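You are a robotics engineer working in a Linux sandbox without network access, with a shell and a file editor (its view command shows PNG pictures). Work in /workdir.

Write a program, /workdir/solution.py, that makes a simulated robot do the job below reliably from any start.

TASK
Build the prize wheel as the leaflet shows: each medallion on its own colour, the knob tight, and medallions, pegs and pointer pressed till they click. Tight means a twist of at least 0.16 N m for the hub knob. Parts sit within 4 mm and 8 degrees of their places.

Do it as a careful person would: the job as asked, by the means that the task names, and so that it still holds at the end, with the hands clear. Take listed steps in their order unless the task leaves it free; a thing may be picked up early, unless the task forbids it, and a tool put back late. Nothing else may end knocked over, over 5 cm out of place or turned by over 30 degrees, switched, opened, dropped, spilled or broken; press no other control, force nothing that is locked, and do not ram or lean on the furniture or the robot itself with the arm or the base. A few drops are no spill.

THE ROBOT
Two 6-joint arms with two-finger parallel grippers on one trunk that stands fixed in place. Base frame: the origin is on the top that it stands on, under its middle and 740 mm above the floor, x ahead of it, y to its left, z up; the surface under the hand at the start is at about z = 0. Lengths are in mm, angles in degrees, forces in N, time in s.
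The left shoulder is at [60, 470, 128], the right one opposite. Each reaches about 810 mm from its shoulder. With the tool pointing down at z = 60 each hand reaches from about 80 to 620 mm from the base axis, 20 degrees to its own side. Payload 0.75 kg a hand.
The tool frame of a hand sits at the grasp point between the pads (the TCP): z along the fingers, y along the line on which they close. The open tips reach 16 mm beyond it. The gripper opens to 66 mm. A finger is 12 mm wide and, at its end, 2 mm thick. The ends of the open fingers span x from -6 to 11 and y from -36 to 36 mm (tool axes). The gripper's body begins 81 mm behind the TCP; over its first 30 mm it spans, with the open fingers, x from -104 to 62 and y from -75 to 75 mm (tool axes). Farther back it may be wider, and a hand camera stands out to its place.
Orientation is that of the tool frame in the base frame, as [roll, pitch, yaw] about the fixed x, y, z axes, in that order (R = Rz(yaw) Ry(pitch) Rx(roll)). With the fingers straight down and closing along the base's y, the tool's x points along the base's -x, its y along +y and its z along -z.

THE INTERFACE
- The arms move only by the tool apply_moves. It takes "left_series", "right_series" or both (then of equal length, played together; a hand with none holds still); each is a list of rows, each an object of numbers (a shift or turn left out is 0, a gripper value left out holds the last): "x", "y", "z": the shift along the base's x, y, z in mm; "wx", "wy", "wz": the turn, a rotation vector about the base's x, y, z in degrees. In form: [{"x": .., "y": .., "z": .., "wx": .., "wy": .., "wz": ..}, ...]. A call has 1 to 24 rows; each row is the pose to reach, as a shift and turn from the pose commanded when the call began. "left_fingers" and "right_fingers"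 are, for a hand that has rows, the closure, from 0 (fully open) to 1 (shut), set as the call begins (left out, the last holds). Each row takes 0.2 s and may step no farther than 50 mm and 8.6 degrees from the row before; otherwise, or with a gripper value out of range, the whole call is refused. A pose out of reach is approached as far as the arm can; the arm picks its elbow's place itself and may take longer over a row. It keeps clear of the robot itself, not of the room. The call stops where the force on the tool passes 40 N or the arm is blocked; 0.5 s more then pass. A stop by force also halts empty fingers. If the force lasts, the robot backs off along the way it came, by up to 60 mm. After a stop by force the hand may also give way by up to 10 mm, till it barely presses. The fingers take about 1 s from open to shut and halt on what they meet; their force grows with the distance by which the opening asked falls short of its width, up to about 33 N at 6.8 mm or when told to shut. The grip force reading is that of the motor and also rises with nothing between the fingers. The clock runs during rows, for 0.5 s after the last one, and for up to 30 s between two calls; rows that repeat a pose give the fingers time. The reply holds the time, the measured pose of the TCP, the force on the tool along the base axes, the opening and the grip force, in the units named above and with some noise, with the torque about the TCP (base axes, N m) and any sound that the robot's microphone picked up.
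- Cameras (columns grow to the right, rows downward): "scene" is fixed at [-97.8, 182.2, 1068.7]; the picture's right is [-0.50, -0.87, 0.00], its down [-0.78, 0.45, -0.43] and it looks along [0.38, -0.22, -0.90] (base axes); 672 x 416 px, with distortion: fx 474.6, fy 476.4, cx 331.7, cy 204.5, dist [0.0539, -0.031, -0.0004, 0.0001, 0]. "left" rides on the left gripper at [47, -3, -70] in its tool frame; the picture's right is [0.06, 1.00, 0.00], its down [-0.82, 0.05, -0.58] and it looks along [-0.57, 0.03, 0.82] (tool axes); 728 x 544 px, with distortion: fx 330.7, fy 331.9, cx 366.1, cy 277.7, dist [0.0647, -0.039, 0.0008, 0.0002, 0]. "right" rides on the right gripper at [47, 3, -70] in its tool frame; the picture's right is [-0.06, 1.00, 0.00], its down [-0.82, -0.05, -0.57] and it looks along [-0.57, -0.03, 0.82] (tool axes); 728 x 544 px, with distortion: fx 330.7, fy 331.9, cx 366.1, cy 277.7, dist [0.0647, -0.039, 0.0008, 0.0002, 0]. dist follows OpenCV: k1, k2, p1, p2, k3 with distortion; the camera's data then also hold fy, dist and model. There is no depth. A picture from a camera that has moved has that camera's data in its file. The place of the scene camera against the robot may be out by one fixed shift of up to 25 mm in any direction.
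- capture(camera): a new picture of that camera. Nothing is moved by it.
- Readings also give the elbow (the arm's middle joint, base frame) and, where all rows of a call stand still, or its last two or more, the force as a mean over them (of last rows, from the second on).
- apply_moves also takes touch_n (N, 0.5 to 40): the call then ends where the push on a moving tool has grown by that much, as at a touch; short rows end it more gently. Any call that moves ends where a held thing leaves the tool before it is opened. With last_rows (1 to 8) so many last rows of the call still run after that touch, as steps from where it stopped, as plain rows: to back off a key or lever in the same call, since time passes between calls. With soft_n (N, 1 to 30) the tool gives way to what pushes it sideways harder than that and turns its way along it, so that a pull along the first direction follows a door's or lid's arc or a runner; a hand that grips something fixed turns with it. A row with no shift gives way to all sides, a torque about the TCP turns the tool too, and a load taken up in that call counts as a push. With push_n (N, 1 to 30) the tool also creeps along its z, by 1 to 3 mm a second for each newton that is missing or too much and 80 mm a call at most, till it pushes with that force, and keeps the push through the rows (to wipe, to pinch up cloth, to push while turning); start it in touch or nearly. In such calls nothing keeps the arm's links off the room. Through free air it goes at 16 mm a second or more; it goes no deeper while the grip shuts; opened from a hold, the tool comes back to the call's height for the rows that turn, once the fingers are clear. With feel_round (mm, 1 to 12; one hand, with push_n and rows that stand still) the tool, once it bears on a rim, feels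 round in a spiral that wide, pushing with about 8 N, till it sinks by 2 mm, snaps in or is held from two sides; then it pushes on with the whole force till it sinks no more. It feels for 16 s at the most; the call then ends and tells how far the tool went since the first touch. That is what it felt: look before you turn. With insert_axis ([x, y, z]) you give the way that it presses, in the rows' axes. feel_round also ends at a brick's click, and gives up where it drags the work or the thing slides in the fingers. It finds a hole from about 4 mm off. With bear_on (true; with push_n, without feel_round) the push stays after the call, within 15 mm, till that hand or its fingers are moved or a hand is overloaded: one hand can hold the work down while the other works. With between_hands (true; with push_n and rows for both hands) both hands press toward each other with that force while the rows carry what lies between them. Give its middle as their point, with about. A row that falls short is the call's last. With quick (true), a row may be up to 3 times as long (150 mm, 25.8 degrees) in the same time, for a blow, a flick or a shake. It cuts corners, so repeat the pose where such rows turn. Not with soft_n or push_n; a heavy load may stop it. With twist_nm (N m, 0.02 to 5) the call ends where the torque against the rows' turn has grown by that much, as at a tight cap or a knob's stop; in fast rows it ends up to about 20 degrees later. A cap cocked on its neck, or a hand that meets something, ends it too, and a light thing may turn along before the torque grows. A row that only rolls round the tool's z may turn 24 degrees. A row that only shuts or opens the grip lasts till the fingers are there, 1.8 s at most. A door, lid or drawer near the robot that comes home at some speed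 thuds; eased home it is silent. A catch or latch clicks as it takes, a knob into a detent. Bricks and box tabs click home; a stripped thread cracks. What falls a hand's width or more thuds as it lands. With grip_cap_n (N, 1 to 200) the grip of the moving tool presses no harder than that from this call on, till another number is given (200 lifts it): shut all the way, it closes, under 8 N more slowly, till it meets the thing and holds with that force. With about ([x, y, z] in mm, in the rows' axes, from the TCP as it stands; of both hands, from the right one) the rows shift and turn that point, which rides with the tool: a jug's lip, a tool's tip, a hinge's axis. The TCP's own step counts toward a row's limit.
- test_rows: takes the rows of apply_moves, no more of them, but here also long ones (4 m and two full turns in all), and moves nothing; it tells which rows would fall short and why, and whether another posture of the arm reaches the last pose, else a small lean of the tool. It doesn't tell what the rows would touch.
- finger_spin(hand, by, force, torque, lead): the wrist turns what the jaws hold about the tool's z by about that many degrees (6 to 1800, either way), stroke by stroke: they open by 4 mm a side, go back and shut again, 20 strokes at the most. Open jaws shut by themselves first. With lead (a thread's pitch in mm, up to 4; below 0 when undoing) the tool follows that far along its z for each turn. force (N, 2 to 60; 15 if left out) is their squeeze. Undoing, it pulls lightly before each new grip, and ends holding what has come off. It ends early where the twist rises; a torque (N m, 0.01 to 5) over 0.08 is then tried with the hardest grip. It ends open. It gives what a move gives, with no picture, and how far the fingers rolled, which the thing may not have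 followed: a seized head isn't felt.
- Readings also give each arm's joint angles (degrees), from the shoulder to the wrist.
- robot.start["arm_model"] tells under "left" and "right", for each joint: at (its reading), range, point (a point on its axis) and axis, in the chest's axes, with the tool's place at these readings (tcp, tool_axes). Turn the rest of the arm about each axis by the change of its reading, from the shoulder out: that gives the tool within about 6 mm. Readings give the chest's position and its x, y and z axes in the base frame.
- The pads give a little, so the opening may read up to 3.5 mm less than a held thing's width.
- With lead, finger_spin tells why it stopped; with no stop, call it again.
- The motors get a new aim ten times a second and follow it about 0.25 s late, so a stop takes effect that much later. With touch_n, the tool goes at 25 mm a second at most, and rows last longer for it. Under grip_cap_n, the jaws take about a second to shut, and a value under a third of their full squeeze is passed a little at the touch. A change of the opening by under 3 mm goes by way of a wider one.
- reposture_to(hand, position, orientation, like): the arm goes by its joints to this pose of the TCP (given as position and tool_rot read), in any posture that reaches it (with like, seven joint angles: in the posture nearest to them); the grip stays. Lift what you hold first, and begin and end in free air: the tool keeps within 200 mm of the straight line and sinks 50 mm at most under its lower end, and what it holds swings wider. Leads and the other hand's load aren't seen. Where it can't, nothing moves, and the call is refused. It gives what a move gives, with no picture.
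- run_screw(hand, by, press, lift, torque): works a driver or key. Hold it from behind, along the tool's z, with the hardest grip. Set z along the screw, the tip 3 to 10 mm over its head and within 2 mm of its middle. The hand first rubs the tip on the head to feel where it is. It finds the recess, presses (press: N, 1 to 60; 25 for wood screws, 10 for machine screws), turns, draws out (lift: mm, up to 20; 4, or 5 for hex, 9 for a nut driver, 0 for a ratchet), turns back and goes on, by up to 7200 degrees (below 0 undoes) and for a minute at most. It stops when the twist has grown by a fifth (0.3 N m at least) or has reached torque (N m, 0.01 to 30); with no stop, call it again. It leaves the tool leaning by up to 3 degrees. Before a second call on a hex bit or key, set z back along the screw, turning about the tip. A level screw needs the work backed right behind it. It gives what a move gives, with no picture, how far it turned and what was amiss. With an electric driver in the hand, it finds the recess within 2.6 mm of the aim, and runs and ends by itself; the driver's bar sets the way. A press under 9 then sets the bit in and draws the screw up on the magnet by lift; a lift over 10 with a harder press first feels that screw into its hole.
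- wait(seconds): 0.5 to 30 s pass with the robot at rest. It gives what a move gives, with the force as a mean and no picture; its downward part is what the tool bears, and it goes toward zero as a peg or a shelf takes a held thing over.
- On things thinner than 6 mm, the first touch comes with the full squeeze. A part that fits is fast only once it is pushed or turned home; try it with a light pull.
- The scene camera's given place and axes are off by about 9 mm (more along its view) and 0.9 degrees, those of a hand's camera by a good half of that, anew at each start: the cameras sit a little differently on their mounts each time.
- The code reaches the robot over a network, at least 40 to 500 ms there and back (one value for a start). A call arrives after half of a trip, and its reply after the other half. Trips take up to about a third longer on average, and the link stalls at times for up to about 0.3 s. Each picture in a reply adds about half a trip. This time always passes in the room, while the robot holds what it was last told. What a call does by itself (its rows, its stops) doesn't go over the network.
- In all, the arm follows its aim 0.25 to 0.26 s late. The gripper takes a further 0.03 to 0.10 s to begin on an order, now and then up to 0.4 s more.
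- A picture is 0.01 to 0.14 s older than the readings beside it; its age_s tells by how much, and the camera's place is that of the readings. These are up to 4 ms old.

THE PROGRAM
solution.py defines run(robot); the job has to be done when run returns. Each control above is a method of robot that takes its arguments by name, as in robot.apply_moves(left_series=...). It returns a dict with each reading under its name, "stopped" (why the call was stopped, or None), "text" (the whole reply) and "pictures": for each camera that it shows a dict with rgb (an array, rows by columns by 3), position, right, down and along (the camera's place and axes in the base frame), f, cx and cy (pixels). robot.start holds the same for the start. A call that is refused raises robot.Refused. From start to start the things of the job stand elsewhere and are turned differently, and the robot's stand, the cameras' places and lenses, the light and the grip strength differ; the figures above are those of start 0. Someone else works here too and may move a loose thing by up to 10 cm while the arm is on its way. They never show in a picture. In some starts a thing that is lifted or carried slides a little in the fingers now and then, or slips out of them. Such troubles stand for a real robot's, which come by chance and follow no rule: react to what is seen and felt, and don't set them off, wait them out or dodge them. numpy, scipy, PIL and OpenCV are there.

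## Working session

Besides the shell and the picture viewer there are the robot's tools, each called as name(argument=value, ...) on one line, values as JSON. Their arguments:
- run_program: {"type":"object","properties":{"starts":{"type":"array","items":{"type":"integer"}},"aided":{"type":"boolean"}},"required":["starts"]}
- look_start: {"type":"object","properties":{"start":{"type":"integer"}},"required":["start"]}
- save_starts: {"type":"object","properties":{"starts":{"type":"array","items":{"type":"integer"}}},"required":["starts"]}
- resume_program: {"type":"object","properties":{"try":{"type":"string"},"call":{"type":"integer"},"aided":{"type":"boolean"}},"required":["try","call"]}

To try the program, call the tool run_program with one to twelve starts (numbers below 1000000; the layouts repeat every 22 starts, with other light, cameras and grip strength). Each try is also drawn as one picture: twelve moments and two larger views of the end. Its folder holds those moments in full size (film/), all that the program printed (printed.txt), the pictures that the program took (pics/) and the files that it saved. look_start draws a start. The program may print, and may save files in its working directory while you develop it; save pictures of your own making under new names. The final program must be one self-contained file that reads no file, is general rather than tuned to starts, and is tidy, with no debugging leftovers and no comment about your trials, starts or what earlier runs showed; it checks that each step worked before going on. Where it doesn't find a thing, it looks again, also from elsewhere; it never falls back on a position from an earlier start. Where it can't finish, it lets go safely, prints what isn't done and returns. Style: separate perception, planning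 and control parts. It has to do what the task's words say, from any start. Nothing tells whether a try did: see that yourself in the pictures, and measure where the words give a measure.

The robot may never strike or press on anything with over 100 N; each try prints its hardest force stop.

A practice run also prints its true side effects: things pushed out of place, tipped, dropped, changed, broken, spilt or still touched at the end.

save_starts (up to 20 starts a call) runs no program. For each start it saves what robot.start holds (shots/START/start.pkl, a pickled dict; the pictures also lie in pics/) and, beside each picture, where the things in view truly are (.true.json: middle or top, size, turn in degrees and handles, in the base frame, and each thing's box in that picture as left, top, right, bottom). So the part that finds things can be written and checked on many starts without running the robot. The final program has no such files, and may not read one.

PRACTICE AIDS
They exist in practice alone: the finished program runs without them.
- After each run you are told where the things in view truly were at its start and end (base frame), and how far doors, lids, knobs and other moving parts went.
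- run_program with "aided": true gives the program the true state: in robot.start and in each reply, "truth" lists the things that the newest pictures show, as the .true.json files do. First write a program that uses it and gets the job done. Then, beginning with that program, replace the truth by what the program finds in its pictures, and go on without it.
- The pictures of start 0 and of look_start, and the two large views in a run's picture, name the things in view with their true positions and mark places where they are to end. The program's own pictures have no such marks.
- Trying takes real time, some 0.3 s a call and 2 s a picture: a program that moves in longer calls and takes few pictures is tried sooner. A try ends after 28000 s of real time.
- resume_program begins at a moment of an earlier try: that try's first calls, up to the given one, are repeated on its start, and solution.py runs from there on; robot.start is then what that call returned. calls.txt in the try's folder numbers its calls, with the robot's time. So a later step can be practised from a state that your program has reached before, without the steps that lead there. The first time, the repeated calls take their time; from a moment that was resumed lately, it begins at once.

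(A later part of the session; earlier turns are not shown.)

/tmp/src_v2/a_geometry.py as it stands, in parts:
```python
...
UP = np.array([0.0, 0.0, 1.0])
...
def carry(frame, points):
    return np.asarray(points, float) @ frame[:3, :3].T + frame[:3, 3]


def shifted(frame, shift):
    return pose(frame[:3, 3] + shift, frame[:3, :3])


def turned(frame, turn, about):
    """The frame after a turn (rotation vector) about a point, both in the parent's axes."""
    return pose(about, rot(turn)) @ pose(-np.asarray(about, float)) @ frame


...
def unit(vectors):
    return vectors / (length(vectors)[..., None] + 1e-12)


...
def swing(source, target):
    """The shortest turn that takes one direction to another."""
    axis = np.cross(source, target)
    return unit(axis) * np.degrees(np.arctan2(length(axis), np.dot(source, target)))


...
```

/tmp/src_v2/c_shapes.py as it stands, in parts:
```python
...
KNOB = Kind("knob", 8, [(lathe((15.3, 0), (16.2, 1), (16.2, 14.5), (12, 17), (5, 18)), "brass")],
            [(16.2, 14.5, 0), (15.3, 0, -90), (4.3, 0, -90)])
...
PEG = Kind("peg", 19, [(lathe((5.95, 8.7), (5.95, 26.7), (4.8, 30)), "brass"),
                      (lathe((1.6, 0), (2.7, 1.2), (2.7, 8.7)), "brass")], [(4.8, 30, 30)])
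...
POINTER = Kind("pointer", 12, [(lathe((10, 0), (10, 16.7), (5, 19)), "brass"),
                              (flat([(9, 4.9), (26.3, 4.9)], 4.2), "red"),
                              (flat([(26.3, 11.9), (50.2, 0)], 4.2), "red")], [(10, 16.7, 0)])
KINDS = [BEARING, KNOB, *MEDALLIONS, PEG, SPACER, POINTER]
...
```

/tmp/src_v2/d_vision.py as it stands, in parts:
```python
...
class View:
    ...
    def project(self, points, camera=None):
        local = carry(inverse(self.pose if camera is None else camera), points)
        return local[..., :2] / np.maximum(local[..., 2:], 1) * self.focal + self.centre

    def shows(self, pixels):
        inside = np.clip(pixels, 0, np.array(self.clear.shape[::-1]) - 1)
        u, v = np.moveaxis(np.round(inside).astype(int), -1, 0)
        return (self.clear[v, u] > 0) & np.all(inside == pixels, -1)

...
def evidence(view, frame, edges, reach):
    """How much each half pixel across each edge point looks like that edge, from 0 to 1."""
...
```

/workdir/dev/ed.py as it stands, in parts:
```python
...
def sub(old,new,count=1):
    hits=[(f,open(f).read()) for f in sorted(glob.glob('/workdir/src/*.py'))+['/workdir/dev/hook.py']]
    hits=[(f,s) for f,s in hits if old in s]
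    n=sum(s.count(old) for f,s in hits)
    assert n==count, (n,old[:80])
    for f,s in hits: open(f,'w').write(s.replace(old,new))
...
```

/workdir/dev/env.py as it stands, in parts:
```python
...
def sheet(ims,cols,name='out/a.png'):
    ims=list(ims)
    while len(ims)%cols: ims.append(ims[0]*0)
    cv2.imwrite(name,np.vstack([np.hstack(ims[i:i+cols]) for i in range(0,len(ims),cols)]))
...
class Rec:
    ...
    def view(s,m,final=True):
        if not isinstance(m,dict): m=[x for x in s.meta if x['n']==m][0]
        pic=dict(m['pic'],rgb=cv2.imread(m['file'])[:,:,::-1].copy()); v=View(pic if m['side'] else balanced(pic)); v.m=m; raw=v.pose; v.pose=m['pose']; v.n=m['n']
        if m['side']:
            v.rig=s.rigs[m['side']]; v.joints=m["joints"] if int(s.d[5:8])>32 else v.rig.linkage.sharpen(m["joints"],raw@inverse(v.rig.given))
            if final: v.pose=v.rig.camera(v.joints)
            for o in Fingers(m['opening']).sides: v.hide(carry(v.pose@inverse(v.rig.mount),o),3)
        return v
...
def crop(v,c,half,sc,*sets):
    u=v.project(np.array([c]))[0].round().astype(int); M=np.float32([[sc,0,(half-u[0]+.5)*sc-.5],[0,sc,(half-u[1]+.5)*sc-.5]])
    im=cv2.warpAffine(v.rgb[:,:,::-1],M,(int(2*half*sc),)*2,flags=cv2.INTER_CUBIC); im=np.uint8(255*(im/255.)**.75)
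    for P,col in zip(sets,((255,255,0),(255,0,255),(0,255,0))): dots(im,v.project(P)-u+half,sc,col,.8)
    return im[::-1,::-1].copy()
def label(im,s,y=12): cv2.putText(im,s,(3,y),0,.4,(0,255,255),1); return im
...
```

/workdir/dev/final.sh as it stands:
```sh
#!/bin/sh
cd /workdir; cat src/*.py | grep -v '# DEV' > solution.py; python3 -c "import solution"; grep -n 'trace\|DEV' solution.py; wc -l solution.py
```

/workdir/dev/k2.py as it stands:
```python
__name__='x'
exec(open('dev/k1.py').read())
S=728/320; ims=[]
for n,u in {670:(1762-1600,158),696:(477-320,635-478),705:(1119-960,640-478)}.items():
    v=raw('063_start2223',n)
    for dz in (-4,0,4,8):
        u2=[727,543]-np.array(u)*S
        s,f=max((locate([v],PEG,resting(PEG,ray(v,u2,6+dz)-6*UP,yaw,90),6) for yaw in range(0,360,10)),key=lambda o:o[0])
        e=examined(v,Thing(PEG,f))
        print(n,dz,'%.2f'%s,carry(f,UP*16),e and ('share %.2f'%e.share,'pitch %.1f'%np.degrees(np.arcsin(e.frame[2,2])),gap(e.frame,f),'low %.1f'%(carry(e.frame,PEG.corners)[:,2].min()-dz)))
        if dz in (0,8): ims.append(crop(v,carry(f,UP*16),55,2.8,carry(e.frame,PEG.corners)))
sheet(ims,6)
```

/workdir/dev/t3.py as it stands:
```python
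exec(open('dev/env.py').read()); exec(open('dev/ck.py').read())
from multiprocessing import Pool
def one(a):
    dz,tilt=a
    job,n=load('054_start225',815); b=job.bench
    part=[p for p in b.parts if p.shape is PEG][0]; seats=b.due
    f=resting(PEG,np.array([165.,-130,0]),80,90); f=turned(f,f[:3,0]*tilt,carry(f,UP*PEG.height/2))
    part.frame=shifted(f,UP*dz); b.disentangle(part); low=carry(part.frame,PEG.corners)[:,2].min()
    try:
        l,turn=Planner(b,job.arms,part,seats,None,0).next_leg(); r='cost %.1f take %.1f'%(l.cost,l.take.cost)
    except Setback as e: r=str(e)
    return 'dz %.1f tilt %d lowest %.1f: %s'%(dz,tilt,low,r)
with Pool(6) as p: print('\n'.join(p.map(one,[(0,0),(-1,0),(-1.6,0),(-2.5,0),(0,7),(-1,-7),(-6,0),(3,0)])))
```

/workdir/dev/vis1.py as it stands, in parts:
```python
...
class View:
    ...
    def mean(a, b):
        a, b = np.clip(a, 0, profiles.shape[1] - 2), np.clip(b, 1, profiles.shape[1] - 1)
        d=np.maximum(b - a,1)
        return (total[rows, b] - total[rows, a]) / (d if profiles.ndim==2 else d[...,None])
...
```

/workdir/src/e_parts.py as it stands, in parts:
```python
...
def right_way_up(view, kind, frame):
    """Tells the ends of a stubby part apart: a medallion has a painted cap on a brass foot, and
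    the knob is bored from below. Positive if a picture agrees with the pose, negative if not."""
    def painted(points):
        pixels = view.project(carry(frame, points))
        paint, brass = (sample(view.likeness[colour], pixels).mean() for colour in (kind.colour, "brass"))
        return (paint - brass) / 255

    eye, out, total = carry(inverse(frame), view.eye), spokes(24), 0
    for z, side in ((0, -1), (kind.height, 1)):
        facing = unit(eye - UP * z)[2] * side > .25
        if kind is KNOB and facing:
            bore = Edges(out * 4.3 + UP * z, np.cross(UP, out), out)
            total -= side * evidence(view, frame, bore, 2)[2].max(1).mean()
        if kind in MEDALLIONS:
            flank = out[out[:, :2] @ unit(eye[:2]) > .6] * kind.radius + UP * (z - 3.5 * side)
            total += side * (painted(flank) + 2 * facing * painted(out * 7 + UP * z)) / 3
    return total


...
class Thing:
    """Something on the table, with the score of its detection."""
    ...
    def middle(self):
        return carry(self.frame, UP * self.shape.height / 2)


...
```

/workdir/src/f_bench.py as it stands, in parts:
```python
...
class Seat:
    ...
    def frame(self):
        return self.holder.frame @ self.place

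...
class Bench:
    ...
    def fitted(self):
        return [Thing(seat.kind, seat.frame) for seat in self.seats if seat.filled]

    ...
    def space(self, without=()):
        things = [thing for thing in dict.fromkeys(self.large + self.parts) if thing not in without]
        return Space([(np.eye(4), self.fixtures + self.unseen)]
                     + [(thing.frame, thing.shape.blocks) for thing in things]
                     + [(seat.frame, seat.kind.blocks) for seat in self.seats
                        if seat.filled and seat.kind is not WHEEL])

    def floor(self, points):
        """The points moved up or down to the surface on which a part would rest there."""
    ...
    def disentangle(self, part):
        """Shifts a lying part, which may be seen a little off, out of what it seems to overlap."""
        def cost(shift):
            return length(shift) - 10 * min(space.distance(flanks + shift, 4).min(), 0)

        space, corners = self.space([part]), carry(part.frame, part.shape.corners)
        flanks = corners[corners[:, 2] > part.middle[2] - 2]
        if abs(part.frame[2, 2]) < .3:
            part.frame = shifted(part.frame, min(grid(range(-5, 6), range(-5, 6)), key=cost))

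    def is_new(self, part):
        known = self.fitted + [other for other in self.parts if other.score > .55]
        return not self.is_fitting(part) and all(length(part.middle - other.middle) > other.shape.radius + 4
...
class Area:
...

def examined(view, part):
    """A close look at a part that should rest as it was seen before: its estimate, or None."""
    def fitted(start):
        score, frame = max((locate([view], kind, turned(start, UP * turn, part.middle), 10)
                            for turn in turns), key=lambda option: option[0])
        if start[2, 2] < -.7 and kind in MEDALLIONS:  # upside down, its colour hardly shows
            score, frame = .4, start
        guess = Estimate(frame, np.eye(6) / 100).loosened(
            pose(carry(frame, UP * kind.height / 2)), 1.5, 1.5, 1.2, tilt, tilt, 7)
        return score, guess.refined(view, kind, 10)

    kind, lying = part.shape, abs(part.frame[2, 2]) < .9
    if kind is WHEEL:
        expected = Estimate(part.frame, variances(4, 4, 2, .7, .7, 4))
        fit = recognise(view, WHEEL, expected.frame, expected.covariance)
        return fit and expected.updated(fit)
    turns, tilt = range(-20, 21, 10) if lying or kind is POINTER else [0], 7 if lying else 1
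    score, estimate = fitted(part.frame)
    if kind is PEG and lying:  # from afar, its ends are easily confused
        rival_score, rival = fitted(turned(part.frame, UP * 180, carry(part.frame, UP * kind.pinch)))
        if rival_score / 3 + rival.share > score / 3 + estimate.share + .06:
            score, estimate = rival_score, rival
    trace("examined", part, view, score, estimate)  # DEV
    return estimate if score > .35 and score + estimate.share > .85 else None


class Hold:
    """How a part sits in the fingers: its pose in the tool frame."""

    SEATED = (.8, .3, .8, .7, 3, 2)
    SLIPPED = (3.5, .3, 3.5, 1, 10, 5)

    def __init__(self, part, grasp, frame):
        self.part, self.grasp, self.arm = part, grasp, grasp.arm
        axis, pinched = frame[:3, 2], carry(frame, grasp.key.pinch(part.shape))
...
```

View /workdir/out/a.png

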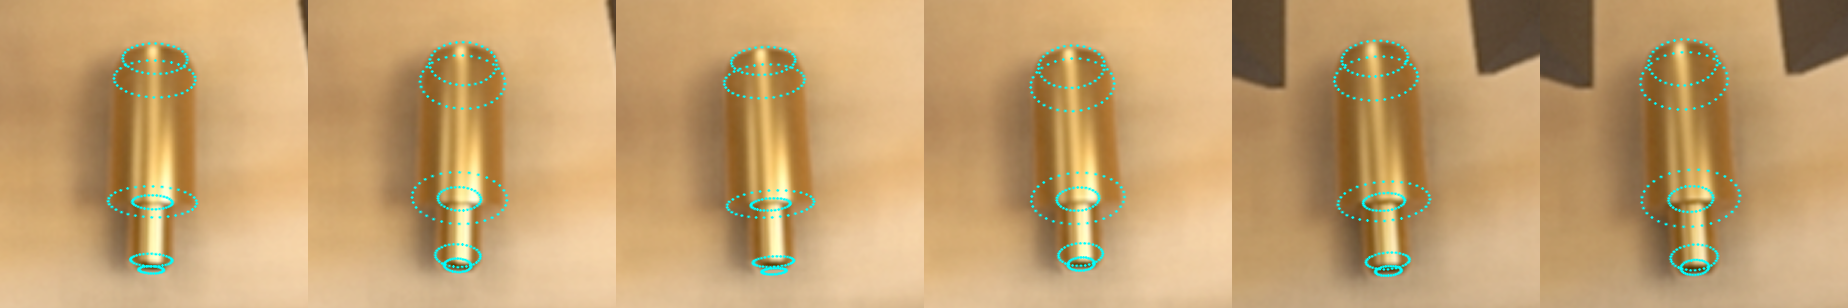

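```bash
cd /workdir; cp -r src /tmp/src_v3; cat dev/ed.py; python3 - <<'E'
exec(open('dev/ed.py').read())
sub("""            total -= side * evidence(view, frame, bore, 2)[2].max(1).mean()
""","""            plainness = evidence(view, frame, bore, 2)[2].max(1).mean()
            total += plainness - .4 if side < 0 else -plainness
""")
sub("""        space, corners = self.space([part]), carry(part.frame, part.shape.corners)
        flanks = corners[corners[:, 2] > part.middle[2] - 2]
        if abs(part.frame[2, 2]) < .3:
""","""        space, corners = self.space([part]), carry(part.frame, part.shape.corners)
        rise = UP * max(self.floor(corners)[:, 2].min() - corners[:, 2].min(), 0)
        flanks = corners[corners[:, 2] > part.middle[2] - 2] + rise
        if abs(part.frame[2, 2]) < .9:
            part.frame = shifted(part.frame, rise)
        if abs(part.frame[2, 2]) < .3:
""")
sub("""    turns, tilt = range(-20, 21, 10) if lying or kind is POINTER else [0], 7 if lying else 1
""","""    turns = range(-20, 21, 10) if lying or kind is POINTER else [0]
    tilt = 2.5 if abs(part.frame[2, 2]) < .05 else 7 if lying else 1
""")
sub("""            score, estimate = rival_score, rival
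""","""            score, estimate = rival_score, rival
    if kind is KNOB and not lying:  # only its bore tells which way up it is
        rival_score, rival = fitted(turned(part.frame, part.frame[:3, 0] * 180, part.middle))
        if right_way_up(view, kind, rival.frame) > right_way_up(view, kind, estimate.frame) + .25:
            score, estimate = rival_score, rival
""")
E
diff -r /tmp/src_v3 src; sed -n 1,30p dev/hook.py | cut -c1-260; grep -n "log.pkl" dev/hook.py | cut -c1-400; nproc
```

```text
import glob
def sub(old,new,count=1):
    hits=[(f,open(f).read()) for f in sorted(glob.glob('/workdir/src/*.py'))+['/workdir/dev/hook.py']]
    hits=[(f,s) for f,s in hits if old in s]
    n=sum(s.count(old) for f,s in hits)
    assert n==count, (n,old[:80])
    for f,s in hits: open(f,'w').write(s.replace(old,new))
def block(first,until,new):
    """replace from `first` up to (not including) `until`"""
    hits=[(f,open(f).read()) for f in sorted(glob.glob('/workdir/src/*.py'))+['/workdir/dev/hook.py']]
    hits=[(f,s) for f,s in hits if first in s]; assert len(hits)==1 and hits[0][1].count(first)==1,(len(hits),first)
    f,s=hits[0]; a=s.index(first); b=s.index(until,a+len(first)) if until else len(s)
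    open(f,'w').write(s[:a]+new+s[b:])
diff -r /tmp/src_v3/e_parts.py src/e_parts.py
110c110,111
<             total -= side * evidence(view, frame, bore, 2)[2].max(1).mean()
---
>             plainness = evidence(view, frame, bore, 2)[2].max(1).mean()
>             total += plainness - .4 if side < 0 else -plainness
diff -r /tmp/src_v3/f_bench.py src/f_bench.py
286c286,289
<         flanks = corners[corners[:, 2] > part.middle[2] - 2]
---
>         rise = UP * max(self.floor(corners)[:, 2].min() - corners[:, 2].min(), 0)
>         flanks = corners[corners[:, 2] > part.middle[2] - 2] + rise
>         if abs(part.frame[2, 2]) < .9:
>             part.frame = shifted(part.frame, rise)
328c331,332
<     turns, tilt = range(-20, 21, 10) if lying or kind is POINTER else [0], 7 if lying else 1
---
>     turns = range(-20, 21, 10) if lying or kind is POINTER else [0]
>     tilt = 2.5 if abs(part.frame[2, 2]) < .05 else 7 if lying else 1
332a337,340
>             score, estimate = rival_score, rival
>     if kind is KNOB and not lying:  # only its bore tells which way up it is
>         rival_score, rival = fitted(turned(part.frame, part.frame[:3, 0] * 180, part.middle))
>         if right_way_up(view, kind, rival.frame) > right_way_up(view, kind, estimate.frame) + .25:

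# ---------------- DEV ----------------
import pickle, time, os, traceback, resource
np.set_printoptions(suppress=True,precision=2,linewidth=220)
VIEWS=[]; FITS=[]; T0=time.time(); LOGF=None
def log(*a):
    global LOGF
    LOGF=LOGF or open('log.txt','w'); print(*a,file=LOGF,flush=True)
def r1(x): return str(np.round(np.asarray(x,float),1).tolist()).replace(',','')
STD=('clock','left_','right_','chest','left joints','right joints')
class Halt(BaseException): pass
class Spy:
    def __init__(s,robot): s.r=robot; s.start=robot.start; s.Refused=robot.Refused; s.n=0; s.truth=robot.start.get('truth'); s.t=0; s.all=list(s.truth or []); s.start0={k:v for k,v in robot.start.items() if k!='pictures'}; s.clock=0
    def __getattr__(s,k):
        def f(**a):
            if os.path.exists('/workdir/HALT'): raise Halt()
            t=time.time(); s.n+=1; r=getattr(s.r,k)(**a); s.t+=time.time()-t
            if r.get('truth'): s.truth=r['truth']
            if k=='capture': s.pic=r['pictures'][a['camera']]; log(f'#{s.n} capture',a['camera']); return r
            side=a.get('hand') or ('left' if 'left_series' in a else 'right'); s.clock=r.get('clock',s.clock)
            o={x[-7:]:(np.round(y,2).tolist() if not isinstance(y,str) else y) for x,y in a.items() if 'series' not in x}
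            ex=[l for l in r['text'].split('\n') if l and not l.startswith(STD+('stops so',))]; ex=[l[:170] for l in ex]
            if side+'_position' in r: log(f'#{s.n}',side[0],len(a.get(side+'_series',[])),o or '','t',r['clock'],r1(r[side+'_position']),'f',r1(r[side+'_wrist_force']),'tq',r[side+'_torque'][2],'op',r[side+'_opening'],ex or '')
            else: log(f'#{s.n}',k,r['text'])
            return r
        return f
def true_of(kind,frame):
    c=carry(frame,UP*kind.height/2+[20*(kind is POINTER),0,0]); L=[t for t in SPY.truth or [] if t['name'].endswith(kind.name)]
    if not L: return ''
    t=min(L,key=lambda t:length(t['centre']-c)); return 'ERR %s tilt %d/%d'%(r1(c-t['centre']),np.degrees(np.arccos(np.clip(frame[2,2],-1,1))),t['tilt'])
101:        pickle.dump(dict(views=VIEWS,fits=FITS,start=SPY.start0,rigs={a.side:(a.rig.given,a.rig.values) for a in job.arms},marks={}),open('log.pkl','wb'))
2
```

```bash
cd /workdir; cat > dev/k3.py <<'E'
exec(open('dev/env.py').read())
from multiprocessing import Pool
_src=open('/tmp/src_v3/f_bench.py').read(); _src=_src[_src.index('def examined'):_src.index('class Hold')].replace('def examined','def examined_old'); exec(_src)
def one(d):
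    out=[]
    try: R=Rec(d)
    except Exception as e: return out
    for n,tag,name,f,sh in R.D.get('fits',[]):
        if tag!='examined' or sh<.4: continue
        if not(name=='knob' and abs(f[2,2])>.9 or name!='wheel' and abs(f[2,2])<.4): continue
        try: v=R.view(n)
        except Exception as e: continue
        kind=[k for k in KINDS if k.name==name][0]; mid=carry(f,UP*kind.height/2)
        if abs(f[2,2])>.9:
            a=examined(v,Thing(KNOB,f)); b=examined(v,Thing(KNOB,turned(f,f[:3,0]*180,mid)))
            out.append(('K',d,n,f[2,2],a and a.frame[2,2],b and b.frame[2,2]))
        else:
            ax=f[:3,2]; g=turned(f,swing(ax,unit(ax*[1,1,0])),mid); g=shifted(g,[1.5,-1,0])
            a,b=examined_old(v,Thing(kind,g)),examined(v,Thing(kind,g))
            P=lambda e:(np.degrees(np.arcsin(e.frame[2,2])),e.share) if e else (np.nan,0)
            out.append(('L',d,n,name,*P(a),*P(b),bool(a and b and a.frame[:3,2]@b.frame[:3,2]<0)))
    return out
D=[os.path.dirname(f) for f in sorted(glob.glob('runs/*/log.pkl')) if int(f[5:8])>=44]
with Pool(2) as p: O=sum(p.map(one,D,1),[])
K=[o for o in O if o[0]=='K']; L=[o for o in O if o[0]=='L']
print(len(D),'runs; knobs',len(K),'kept',sum(bool(o[4] and o[4]*o[3]>0) for o in K),'corrected',sum(bool(o[5] and o[5]*o[3]>0) for o in K))
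for o in K:
    if not(o[4] and o[4]*o[3]>0 and o[5] and o[5]*o[3]>0): print(o)
A=np.array([o[4:8] for o in L]); print('lying',len(L),'old |pitch| pct',np.nanpercentile(abs(A[:,0]),[50,75,90,100]),'new',np.nanpercentile(abs(A[:,2]),[50,75,90,100]),'share',A[:,1].mean(),A[:,3].mean(),'none',np.isnan(A[:,0]).sum(),np.isnan(A[:,2]).sum())
for o in L:
    if o[5]-o[7]>.08 or o[8] or abs(o[4])>10: print(o[1:4],np.array(o[4:8]),o[8])
E
time python3 dev/k3.py; python3 dev/k2.py | cut -c1-90; sed -i 's/^__name__.*$/__name__="x"/' dev/k2.py; python3 dev/k1.py | head -9; python3 dev/t3.py
```

```text
72 runs; knobs 96 kept 96 corrected 89
('K', 'runs/045_start49', 219, np.float64(0.9999867482541461), np.float64(0.9999571681258564), np.float64(-0.9996805638263722))
('K', 'runs/045_start49', 354, np.float64(0.9999907928389103), np.float64(0.9999705735325554), np.float64(-0.9997021941010589))
('K', 'runs/045_start49', 392, np.float64(0.999990417270508), np.float64(0.999969455829897), np.float64(-0.9996866274241217))
('K', 'runs/046_start49', 219, np.float64(0.9999965712304729), np.float64(0.9999878825487029), np.float64(-0.9997853262358853))
('K', 'runs/046_start49', 327, np.float64(0.9999929417309747), np.float64(0.9999763193882749), np.float64(-0.9997353327064399))
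('K', 'runs/046_start49', 448, np.float64(0.9999956443570952), np.float64(0.9999868070201948), np.float64(-0.9998286442934028))
('K', 'runs/057_start665', 228, np.float64(0.999994205425445), np.float64(0.9999820242988082), np.float64(-0.9998419088113297))
lying 141 old |pitch| pct [ 1.2   3.29  5.86 11.36] new [0.29 0.71 1.1  3.38] share 0.7534859543692317 0.7477382282614344 none 0 0
('runs/052_start559', 298, 'knob') [-11.36   0.51  -0.02   0.44] False
('runs/053_start6', 734, 'peg') [-1.49  0.71  1.1   0.66] True
('runs/057_start665', 717, 'peg') [10.08  0.5  -0.26  0.48] False
670 -4 0.78 [ 173.85 -120.88    1.95] ('share 0.76', 'pitch -0.5', array([-0.37,  1.16, -0
670 0 0.77 [ 174.65 -121.01    5.95] ('share 0.66', 'pitch -0.3', array([ 0.16,  1.11, -1.
670 4 0.75 [ 175.45 -121.14    9.95] ('share 0.55', 'pitch -0.4', array([ 0.99,  0.94, -0.
670 8 0.69 [ 176.25 -121.27   13.95] ('share 0.48', 'pitch -0.6', array([ 1.44,  0.72, -0.
696 -4 0.77 [ 173.63 -120.99    1.95] ('share 0.76', 'pitch -0.6', array([-0.42,  1.17, -1
696 0 0.78 [ 174.46 -121.06    5.95] ('share 0.66', 'pitch -0.5', array([ 0.1 ,  1.06, -1.
696 4 0.73 [ 175.29 -121.12    9.95] ('share 0.55', 'pitch -0.4', array([ 0.97,  0.89, -0.
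696 8 0.66 [ 176.12 -121.19   13.95] ('share 0.48', 'pitch -0.6', array([ 1.41,  0.72, -0.
705 -4 0.78 [ 172.23 -119.34    1.95] ('share 0.76', 'pitch -0.9', array([ 0.64,  0.9 , -0
705 0 0.77 [ 174.58 -119.48    5.95] ('share 0.69', 'pitch -0.8', array([-0.31,  0.87, -1.
705 4 0.74 [ 175.67 -119.63    9.95] ('share 0.56', 'pitch -0.4', array([ 0.62,  0.72, -0.
705 8 0.69 [ 176.77 -119.77   13.95] ('share 0.46', 'pitch -0.6', array([ 1.12,  0.24, -0.
167 [ 159.8  -158.29    0.88] true share 0.69 rwu -0.01 | flipped share 0.66 rwu -0.39
170 [ 154.64 -154.26    1.01] true share 0.70 rwu -0.01 | flipped share 0.66 rwu -0.39
173 [ 153.83 -159.08    7.83] true share 0.77 rwu -0.00 | flipped share 0.67 rwu -0.40
177 [ 153.29 -158.72    1.65] true share 0.80 rwu -0.06 | flipped share 0.69 rwu -0.34
258 [ 161.74 -156.88    3.42] true share 0.70 rwu -0.00 | flipped share 0.65 rwu -0.34
325 [127.71  51.38  20.86] true share 0.75 rwu 0.40 | flipped share 0.75 rwu -0.76
0.691 z 0.99 loc 0.52
0.549 z -1.00 loc 0.54
0.538 z 0.55 loc 0.57
dz 0.0 tilt 0 lowest 0.0: cost 3.5 take 0.5
dz -1.0 tilt 0 lowest 0.0: cost 3.5 take 0.5
dz -1.6 tilt 0 lowest 0.0: cost 3.5 take 0.5
dz -2.5 tilt 0 lowest 0.0: cost 3.5 take 0.5
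dz 0.0 tilt 7 lowest 0.0: cost 5.5 take 0.1
dz -1.0 tilt -7 lowest 0.0: cost 3.3 take 0.3
dz -6.0 tilt 0 lowest 0.0: cost 3.5 take 0.5
dz 3.0 tilt 0 lowest 3.0: cost 3.4 take 0.5
real	1m16.844s
user	2m26.433s
sys	0m4.613s
```

```bash
cd /workdir; cat > dev/k4.py <<'E'
exec(open('dev/env.py').read())
from multiprocessing import Pool
_src=open('/tmp/src_v3/f_bench.py').read(); _src=_src[_src.index('def examined'):_src.index('class Hold')].replace('def examined','def examined_old'); exec(_src)
def one(d):
    out=[]
    try: R=Rec(d)
    except Exception as e: return out
    for n,tag,name,f,sh in R.D.get('fits',[]):
        if tag!='examined' or sh<.4 or name!='peg' or abs(f[2,2])>.4: continue
        try: v=R.view(n)
        except Exception as e: continue
        mid=carry(f,UP*PEG.pinch); ax=f[:3,2]; g=turned(f,swing(ax,unit(ax*[1,1,0])),mid); rng=np.random.default_rng(n); res=[]
        for flip in (0,180,0,180):
            h=shifted(turned(g,UP*(flip+rng.normal(0,5)),mid),rng.normal(0,[1.5,1.5,1.2]))
            res.append([0 if not e else np.sign(e.frame[:3,2]@ax) for e in (examined_old(v,Thing(PEG,h)),examined(v,Thing(PEG,h)))])
        res=np.array(res)
        out.append((d,n,res,label(crop(v,mid,50,2.5,carry(f,PEG.corners)[::3]),'%s %d %s'%(d[5:],n,(res>0).sum(0))) if res.min()<1 else None))
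    return out
D=[os.path.dirname(f) for f in sorted(glob.glob('runs/*/log.pkl')) if int(f[5:8])>=44]
with Pool(2) as p: O=sum(p.map(one,D,1),[])
A=np.array([o[2] for o in O]); print(A.shape,'right (old,new) from right start',(A[:,::2]>0).sum((0,1)),'from wrong start',(A[:,1::2]>0).sum((0,1)),'none',(A==0).sum((0,1)))
sheet([o[3] for o in O if o[3] is not None][:21],7)
E
time python3 dev/k4.py
```

```text
(127, 4, 2) right (old,new) from right start [244 244] from wrong start [212 212] none [0 0]
real	2m15.407s
user	4m21.602s
sys	0m2.844s
```

View /workdir/out/a.png

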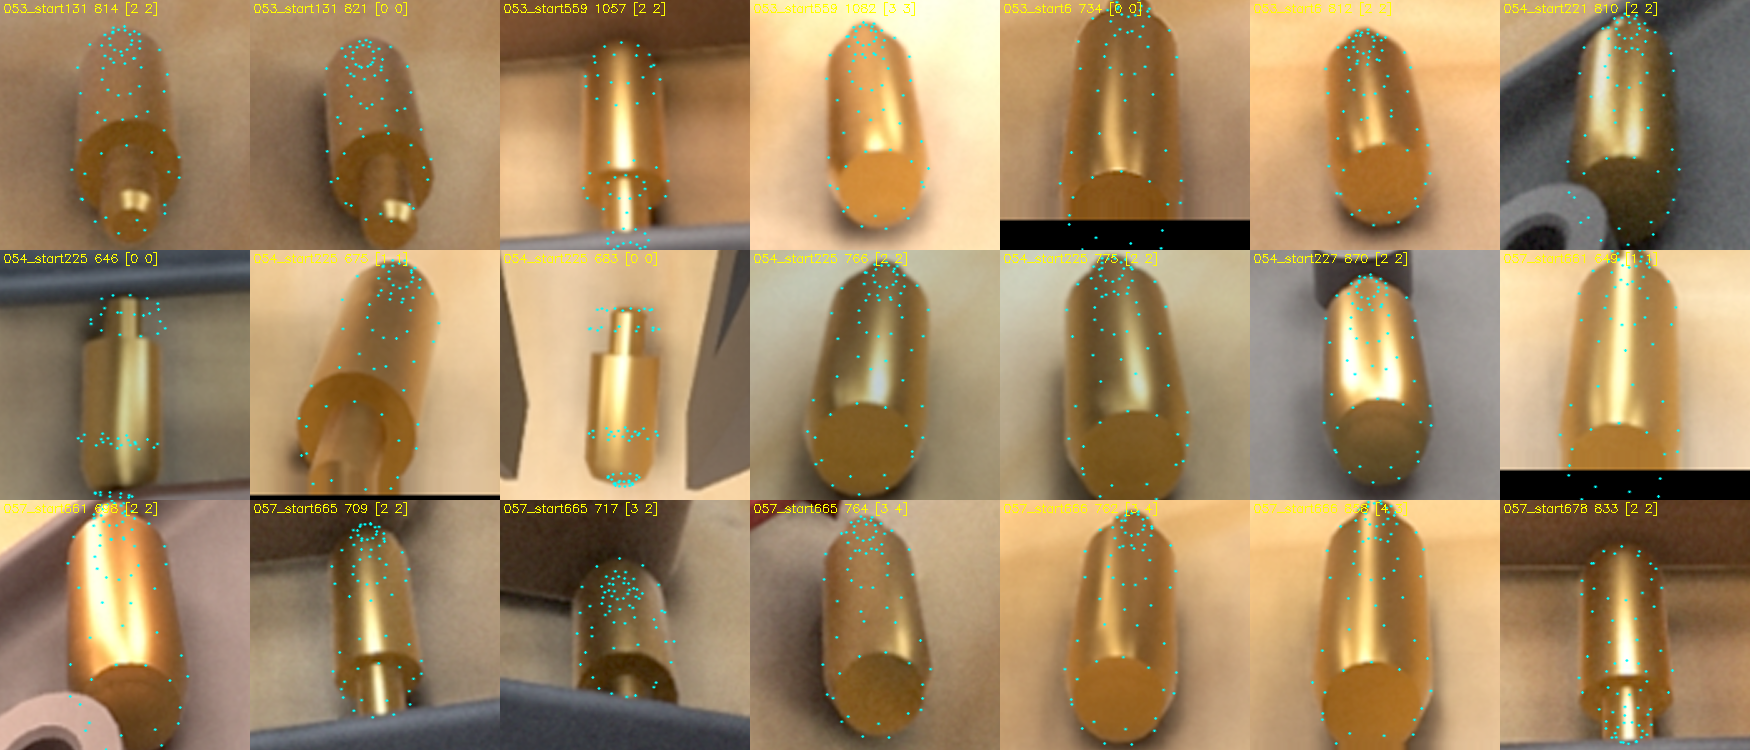

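```bash
cd /workdir; python3 - <<'E'
exec(open('dev/ed.py').read())
sub("""    score, estimate = fitted(part.frame)
    if kind is PEG and lying:  # from afar""","""    score, estimate = fitted(part.frame)
    whole = view.shows(view.project(carry(estimate.frame, kind.corners))).mean() > .95
    if kind is PEG and lying and whole:  # from afar""")
sub("""    if kind is KNOB and not lying:  # only""","""    if kind is KNOB and not lying and whole:  # only""")
E
python3 dev/k4.py; sed -n '/^def examined/,/^class Hold/p' src/f_bench.py; grep -n "does not get to its place" -B28 -A3 src/h_control.py
```

```text
(127, 4, 2) right (old,new) from right start [244 248] from wrong start [212 209] none [0 0]
def examined(view, part):
    """A close look at a part that should rest as it was seen before: its estimate, or None."""
    def fitted(start):
        score, frame = max((locate([view], kind, turned(start, UP * turn, part.middle), 10)
                            for turn in turns), key=lambda option: option[0])
        if start[2, 2] < -.7 and kind in MEDALLIONS:  # upside down, its colour hardly shows
            score, frame = .4, start
        guess = Estimate(frame, np.eye(6) / 100).loosened(
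            pose(carry(frame, UP * kind.height / 2)), 1.5, 1.5, 1.2, tilt, tilt, 7)
        return score, guess.refined(view, kind, 10)

    kind, lying = part.shape, abs(part.frame[2, 2]) < .9
    if kind is WHEEL:
        expected = Estimate(part.frame, variances(4, 4, 2, .7, .7, 4))
        fit = recognise(view, WHEEL, expected.frame, expected.covariance)
        return fit and expected.updated(fit)
    turns = range(-20, 21, 10) if lying or kind is POINTER else [0]
    tilt = 2.5 if abs(part.frame[2, 2]) < .05 else 7 if lying else 1
    score, estimate = fitted(part.frame)
    whole = view.shows(view.project(carry(estimate.frame, kind.corners))).mean() > .95
    if kind is PEG and lying and whole:  # from afar, its ends are easily confused
        rival_score, rival = fitted(turned(part.frame, UP * 180, carry(part.frame, UP * kind.pinch)))
        if rival_score / 3 + rival.share > score / 3 + estimate.share + .06:
            score, estimate = rival_score, rival
    if kind is KNOB and not lying and whole:  # only its bore tells which way up it is
        rival_score, rival = fitted(turned(part.frame, part.frame[:3, 0] * 180, part.middle))
        if right_way_up(view, kind, rival.frame) > right_way_up(view, kind, estimate.frame) + .25:
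            score, estimate = rival_score, rival
    trace("examined", part, view, score, estimate)  # DEV
    return estimate if score > .35 and score + estimate.share > .85 else None


class Hold:
103-            order = self.rig.order(joints) + self.friction(joints) * lead
104-            orders += joint_line(self.linkage, orders[-1], order, 48, 8.2)
105-        for first in range(1, len(orders), 24):
106-            if self.play(orders[first:first + 24], **options):
107-                return False
108-            lag = gap(self.linkage.tool(self.command), self.linkage.tool(self.balance))
109-            if length(lag[:3]) > 35:
110-                self.command = self.balance
111-                raise Obstruction(f"the {self.side} arm was held up")
112-        trace("follow", self, last)  # DEV
113-        return True
114-
115-    def shake(self, order):
116-        """Commands joint angles with a fading tremor, which frees the joints from their friction."""
117-        tremor = np.outer([-2.2, 2, -1.8, 1.55, -1.3, 1.1, 0], self.friction(order) * [1, 1, -1, 1, -1, 1])
118-        self.play(joint_line(self.linkage, self.command, order, 12, 3) + list(order + tremor))
119-
120-    def settle(self, goal, tolerance=np.inf, point=GRIP):
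121-        """Brings a point of the tool to rest within a tolerance of where it is in a nearby pose."""
122-        joints, mended, heights = self.posture(goal), np.zeros(6), []
123-        for attempt in range(8):
124-            self.shake(self.rig.order(joints))
125-            error = carry(self.tool, point) - carry(goal, point)
126-            miss, heights = length(error * [1, 1, .3]), [*heights[-2:], error[2]]
127-            trace("settle", error)  # DEV
128-            propped = len(heights) > 2 and min(heights) > 3 and np.ptp(heights) < 1
129-            if propped or attempt > 2 and miss > 3.5:
130-                self.command = self.command - mended
131:                raise Setback(f"the {self.side} hand does not get to its place")
132-            self.shakes += 1
133-            mending = (self.joints - joints) / min(self.shakes + .6, 5)
134-            self.command, mended = self.command + mending, mended + mending
```

View /workdir/out/a.png

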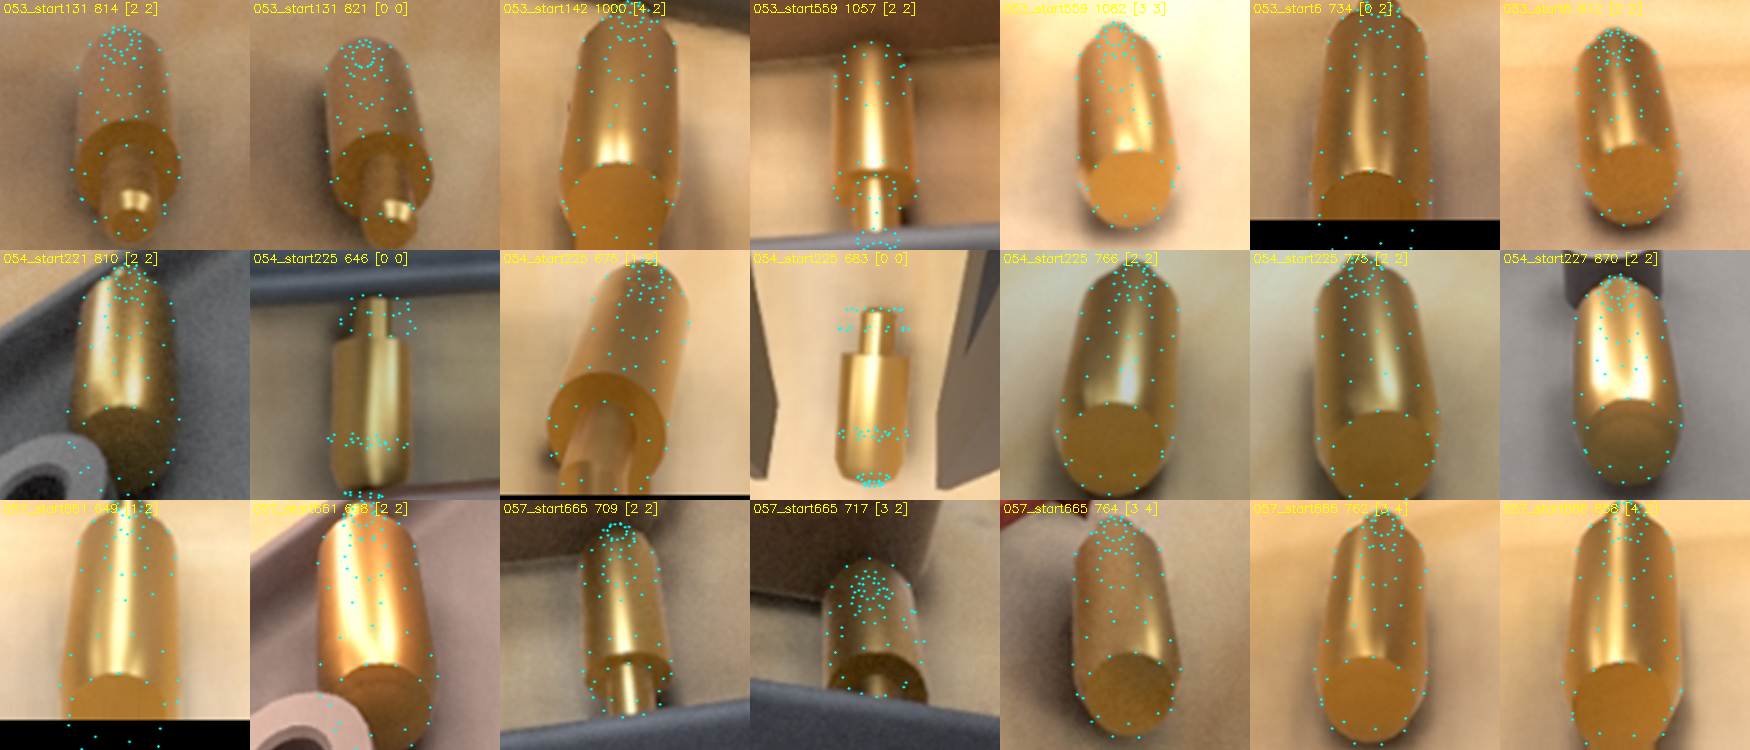

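```bash
cd /workdir; dev/final.sh; cp solution.py /tmp/final_v4.py; diff /tmp/final_v3.py solution.py | wc -l; awk 'length>110' solution.py | wc -l; ls HALT 2>/dev/null; md5sum solution.py
```

```text
667:    doubt = np.sqrt(np.trace(covariance[:3, :3]) + 3 * np.trace(covariance[3:, 3:]))
2697 solution.py
27
0
60903803c6c3e54951fa5c82f37dc0dc  solution.py
```

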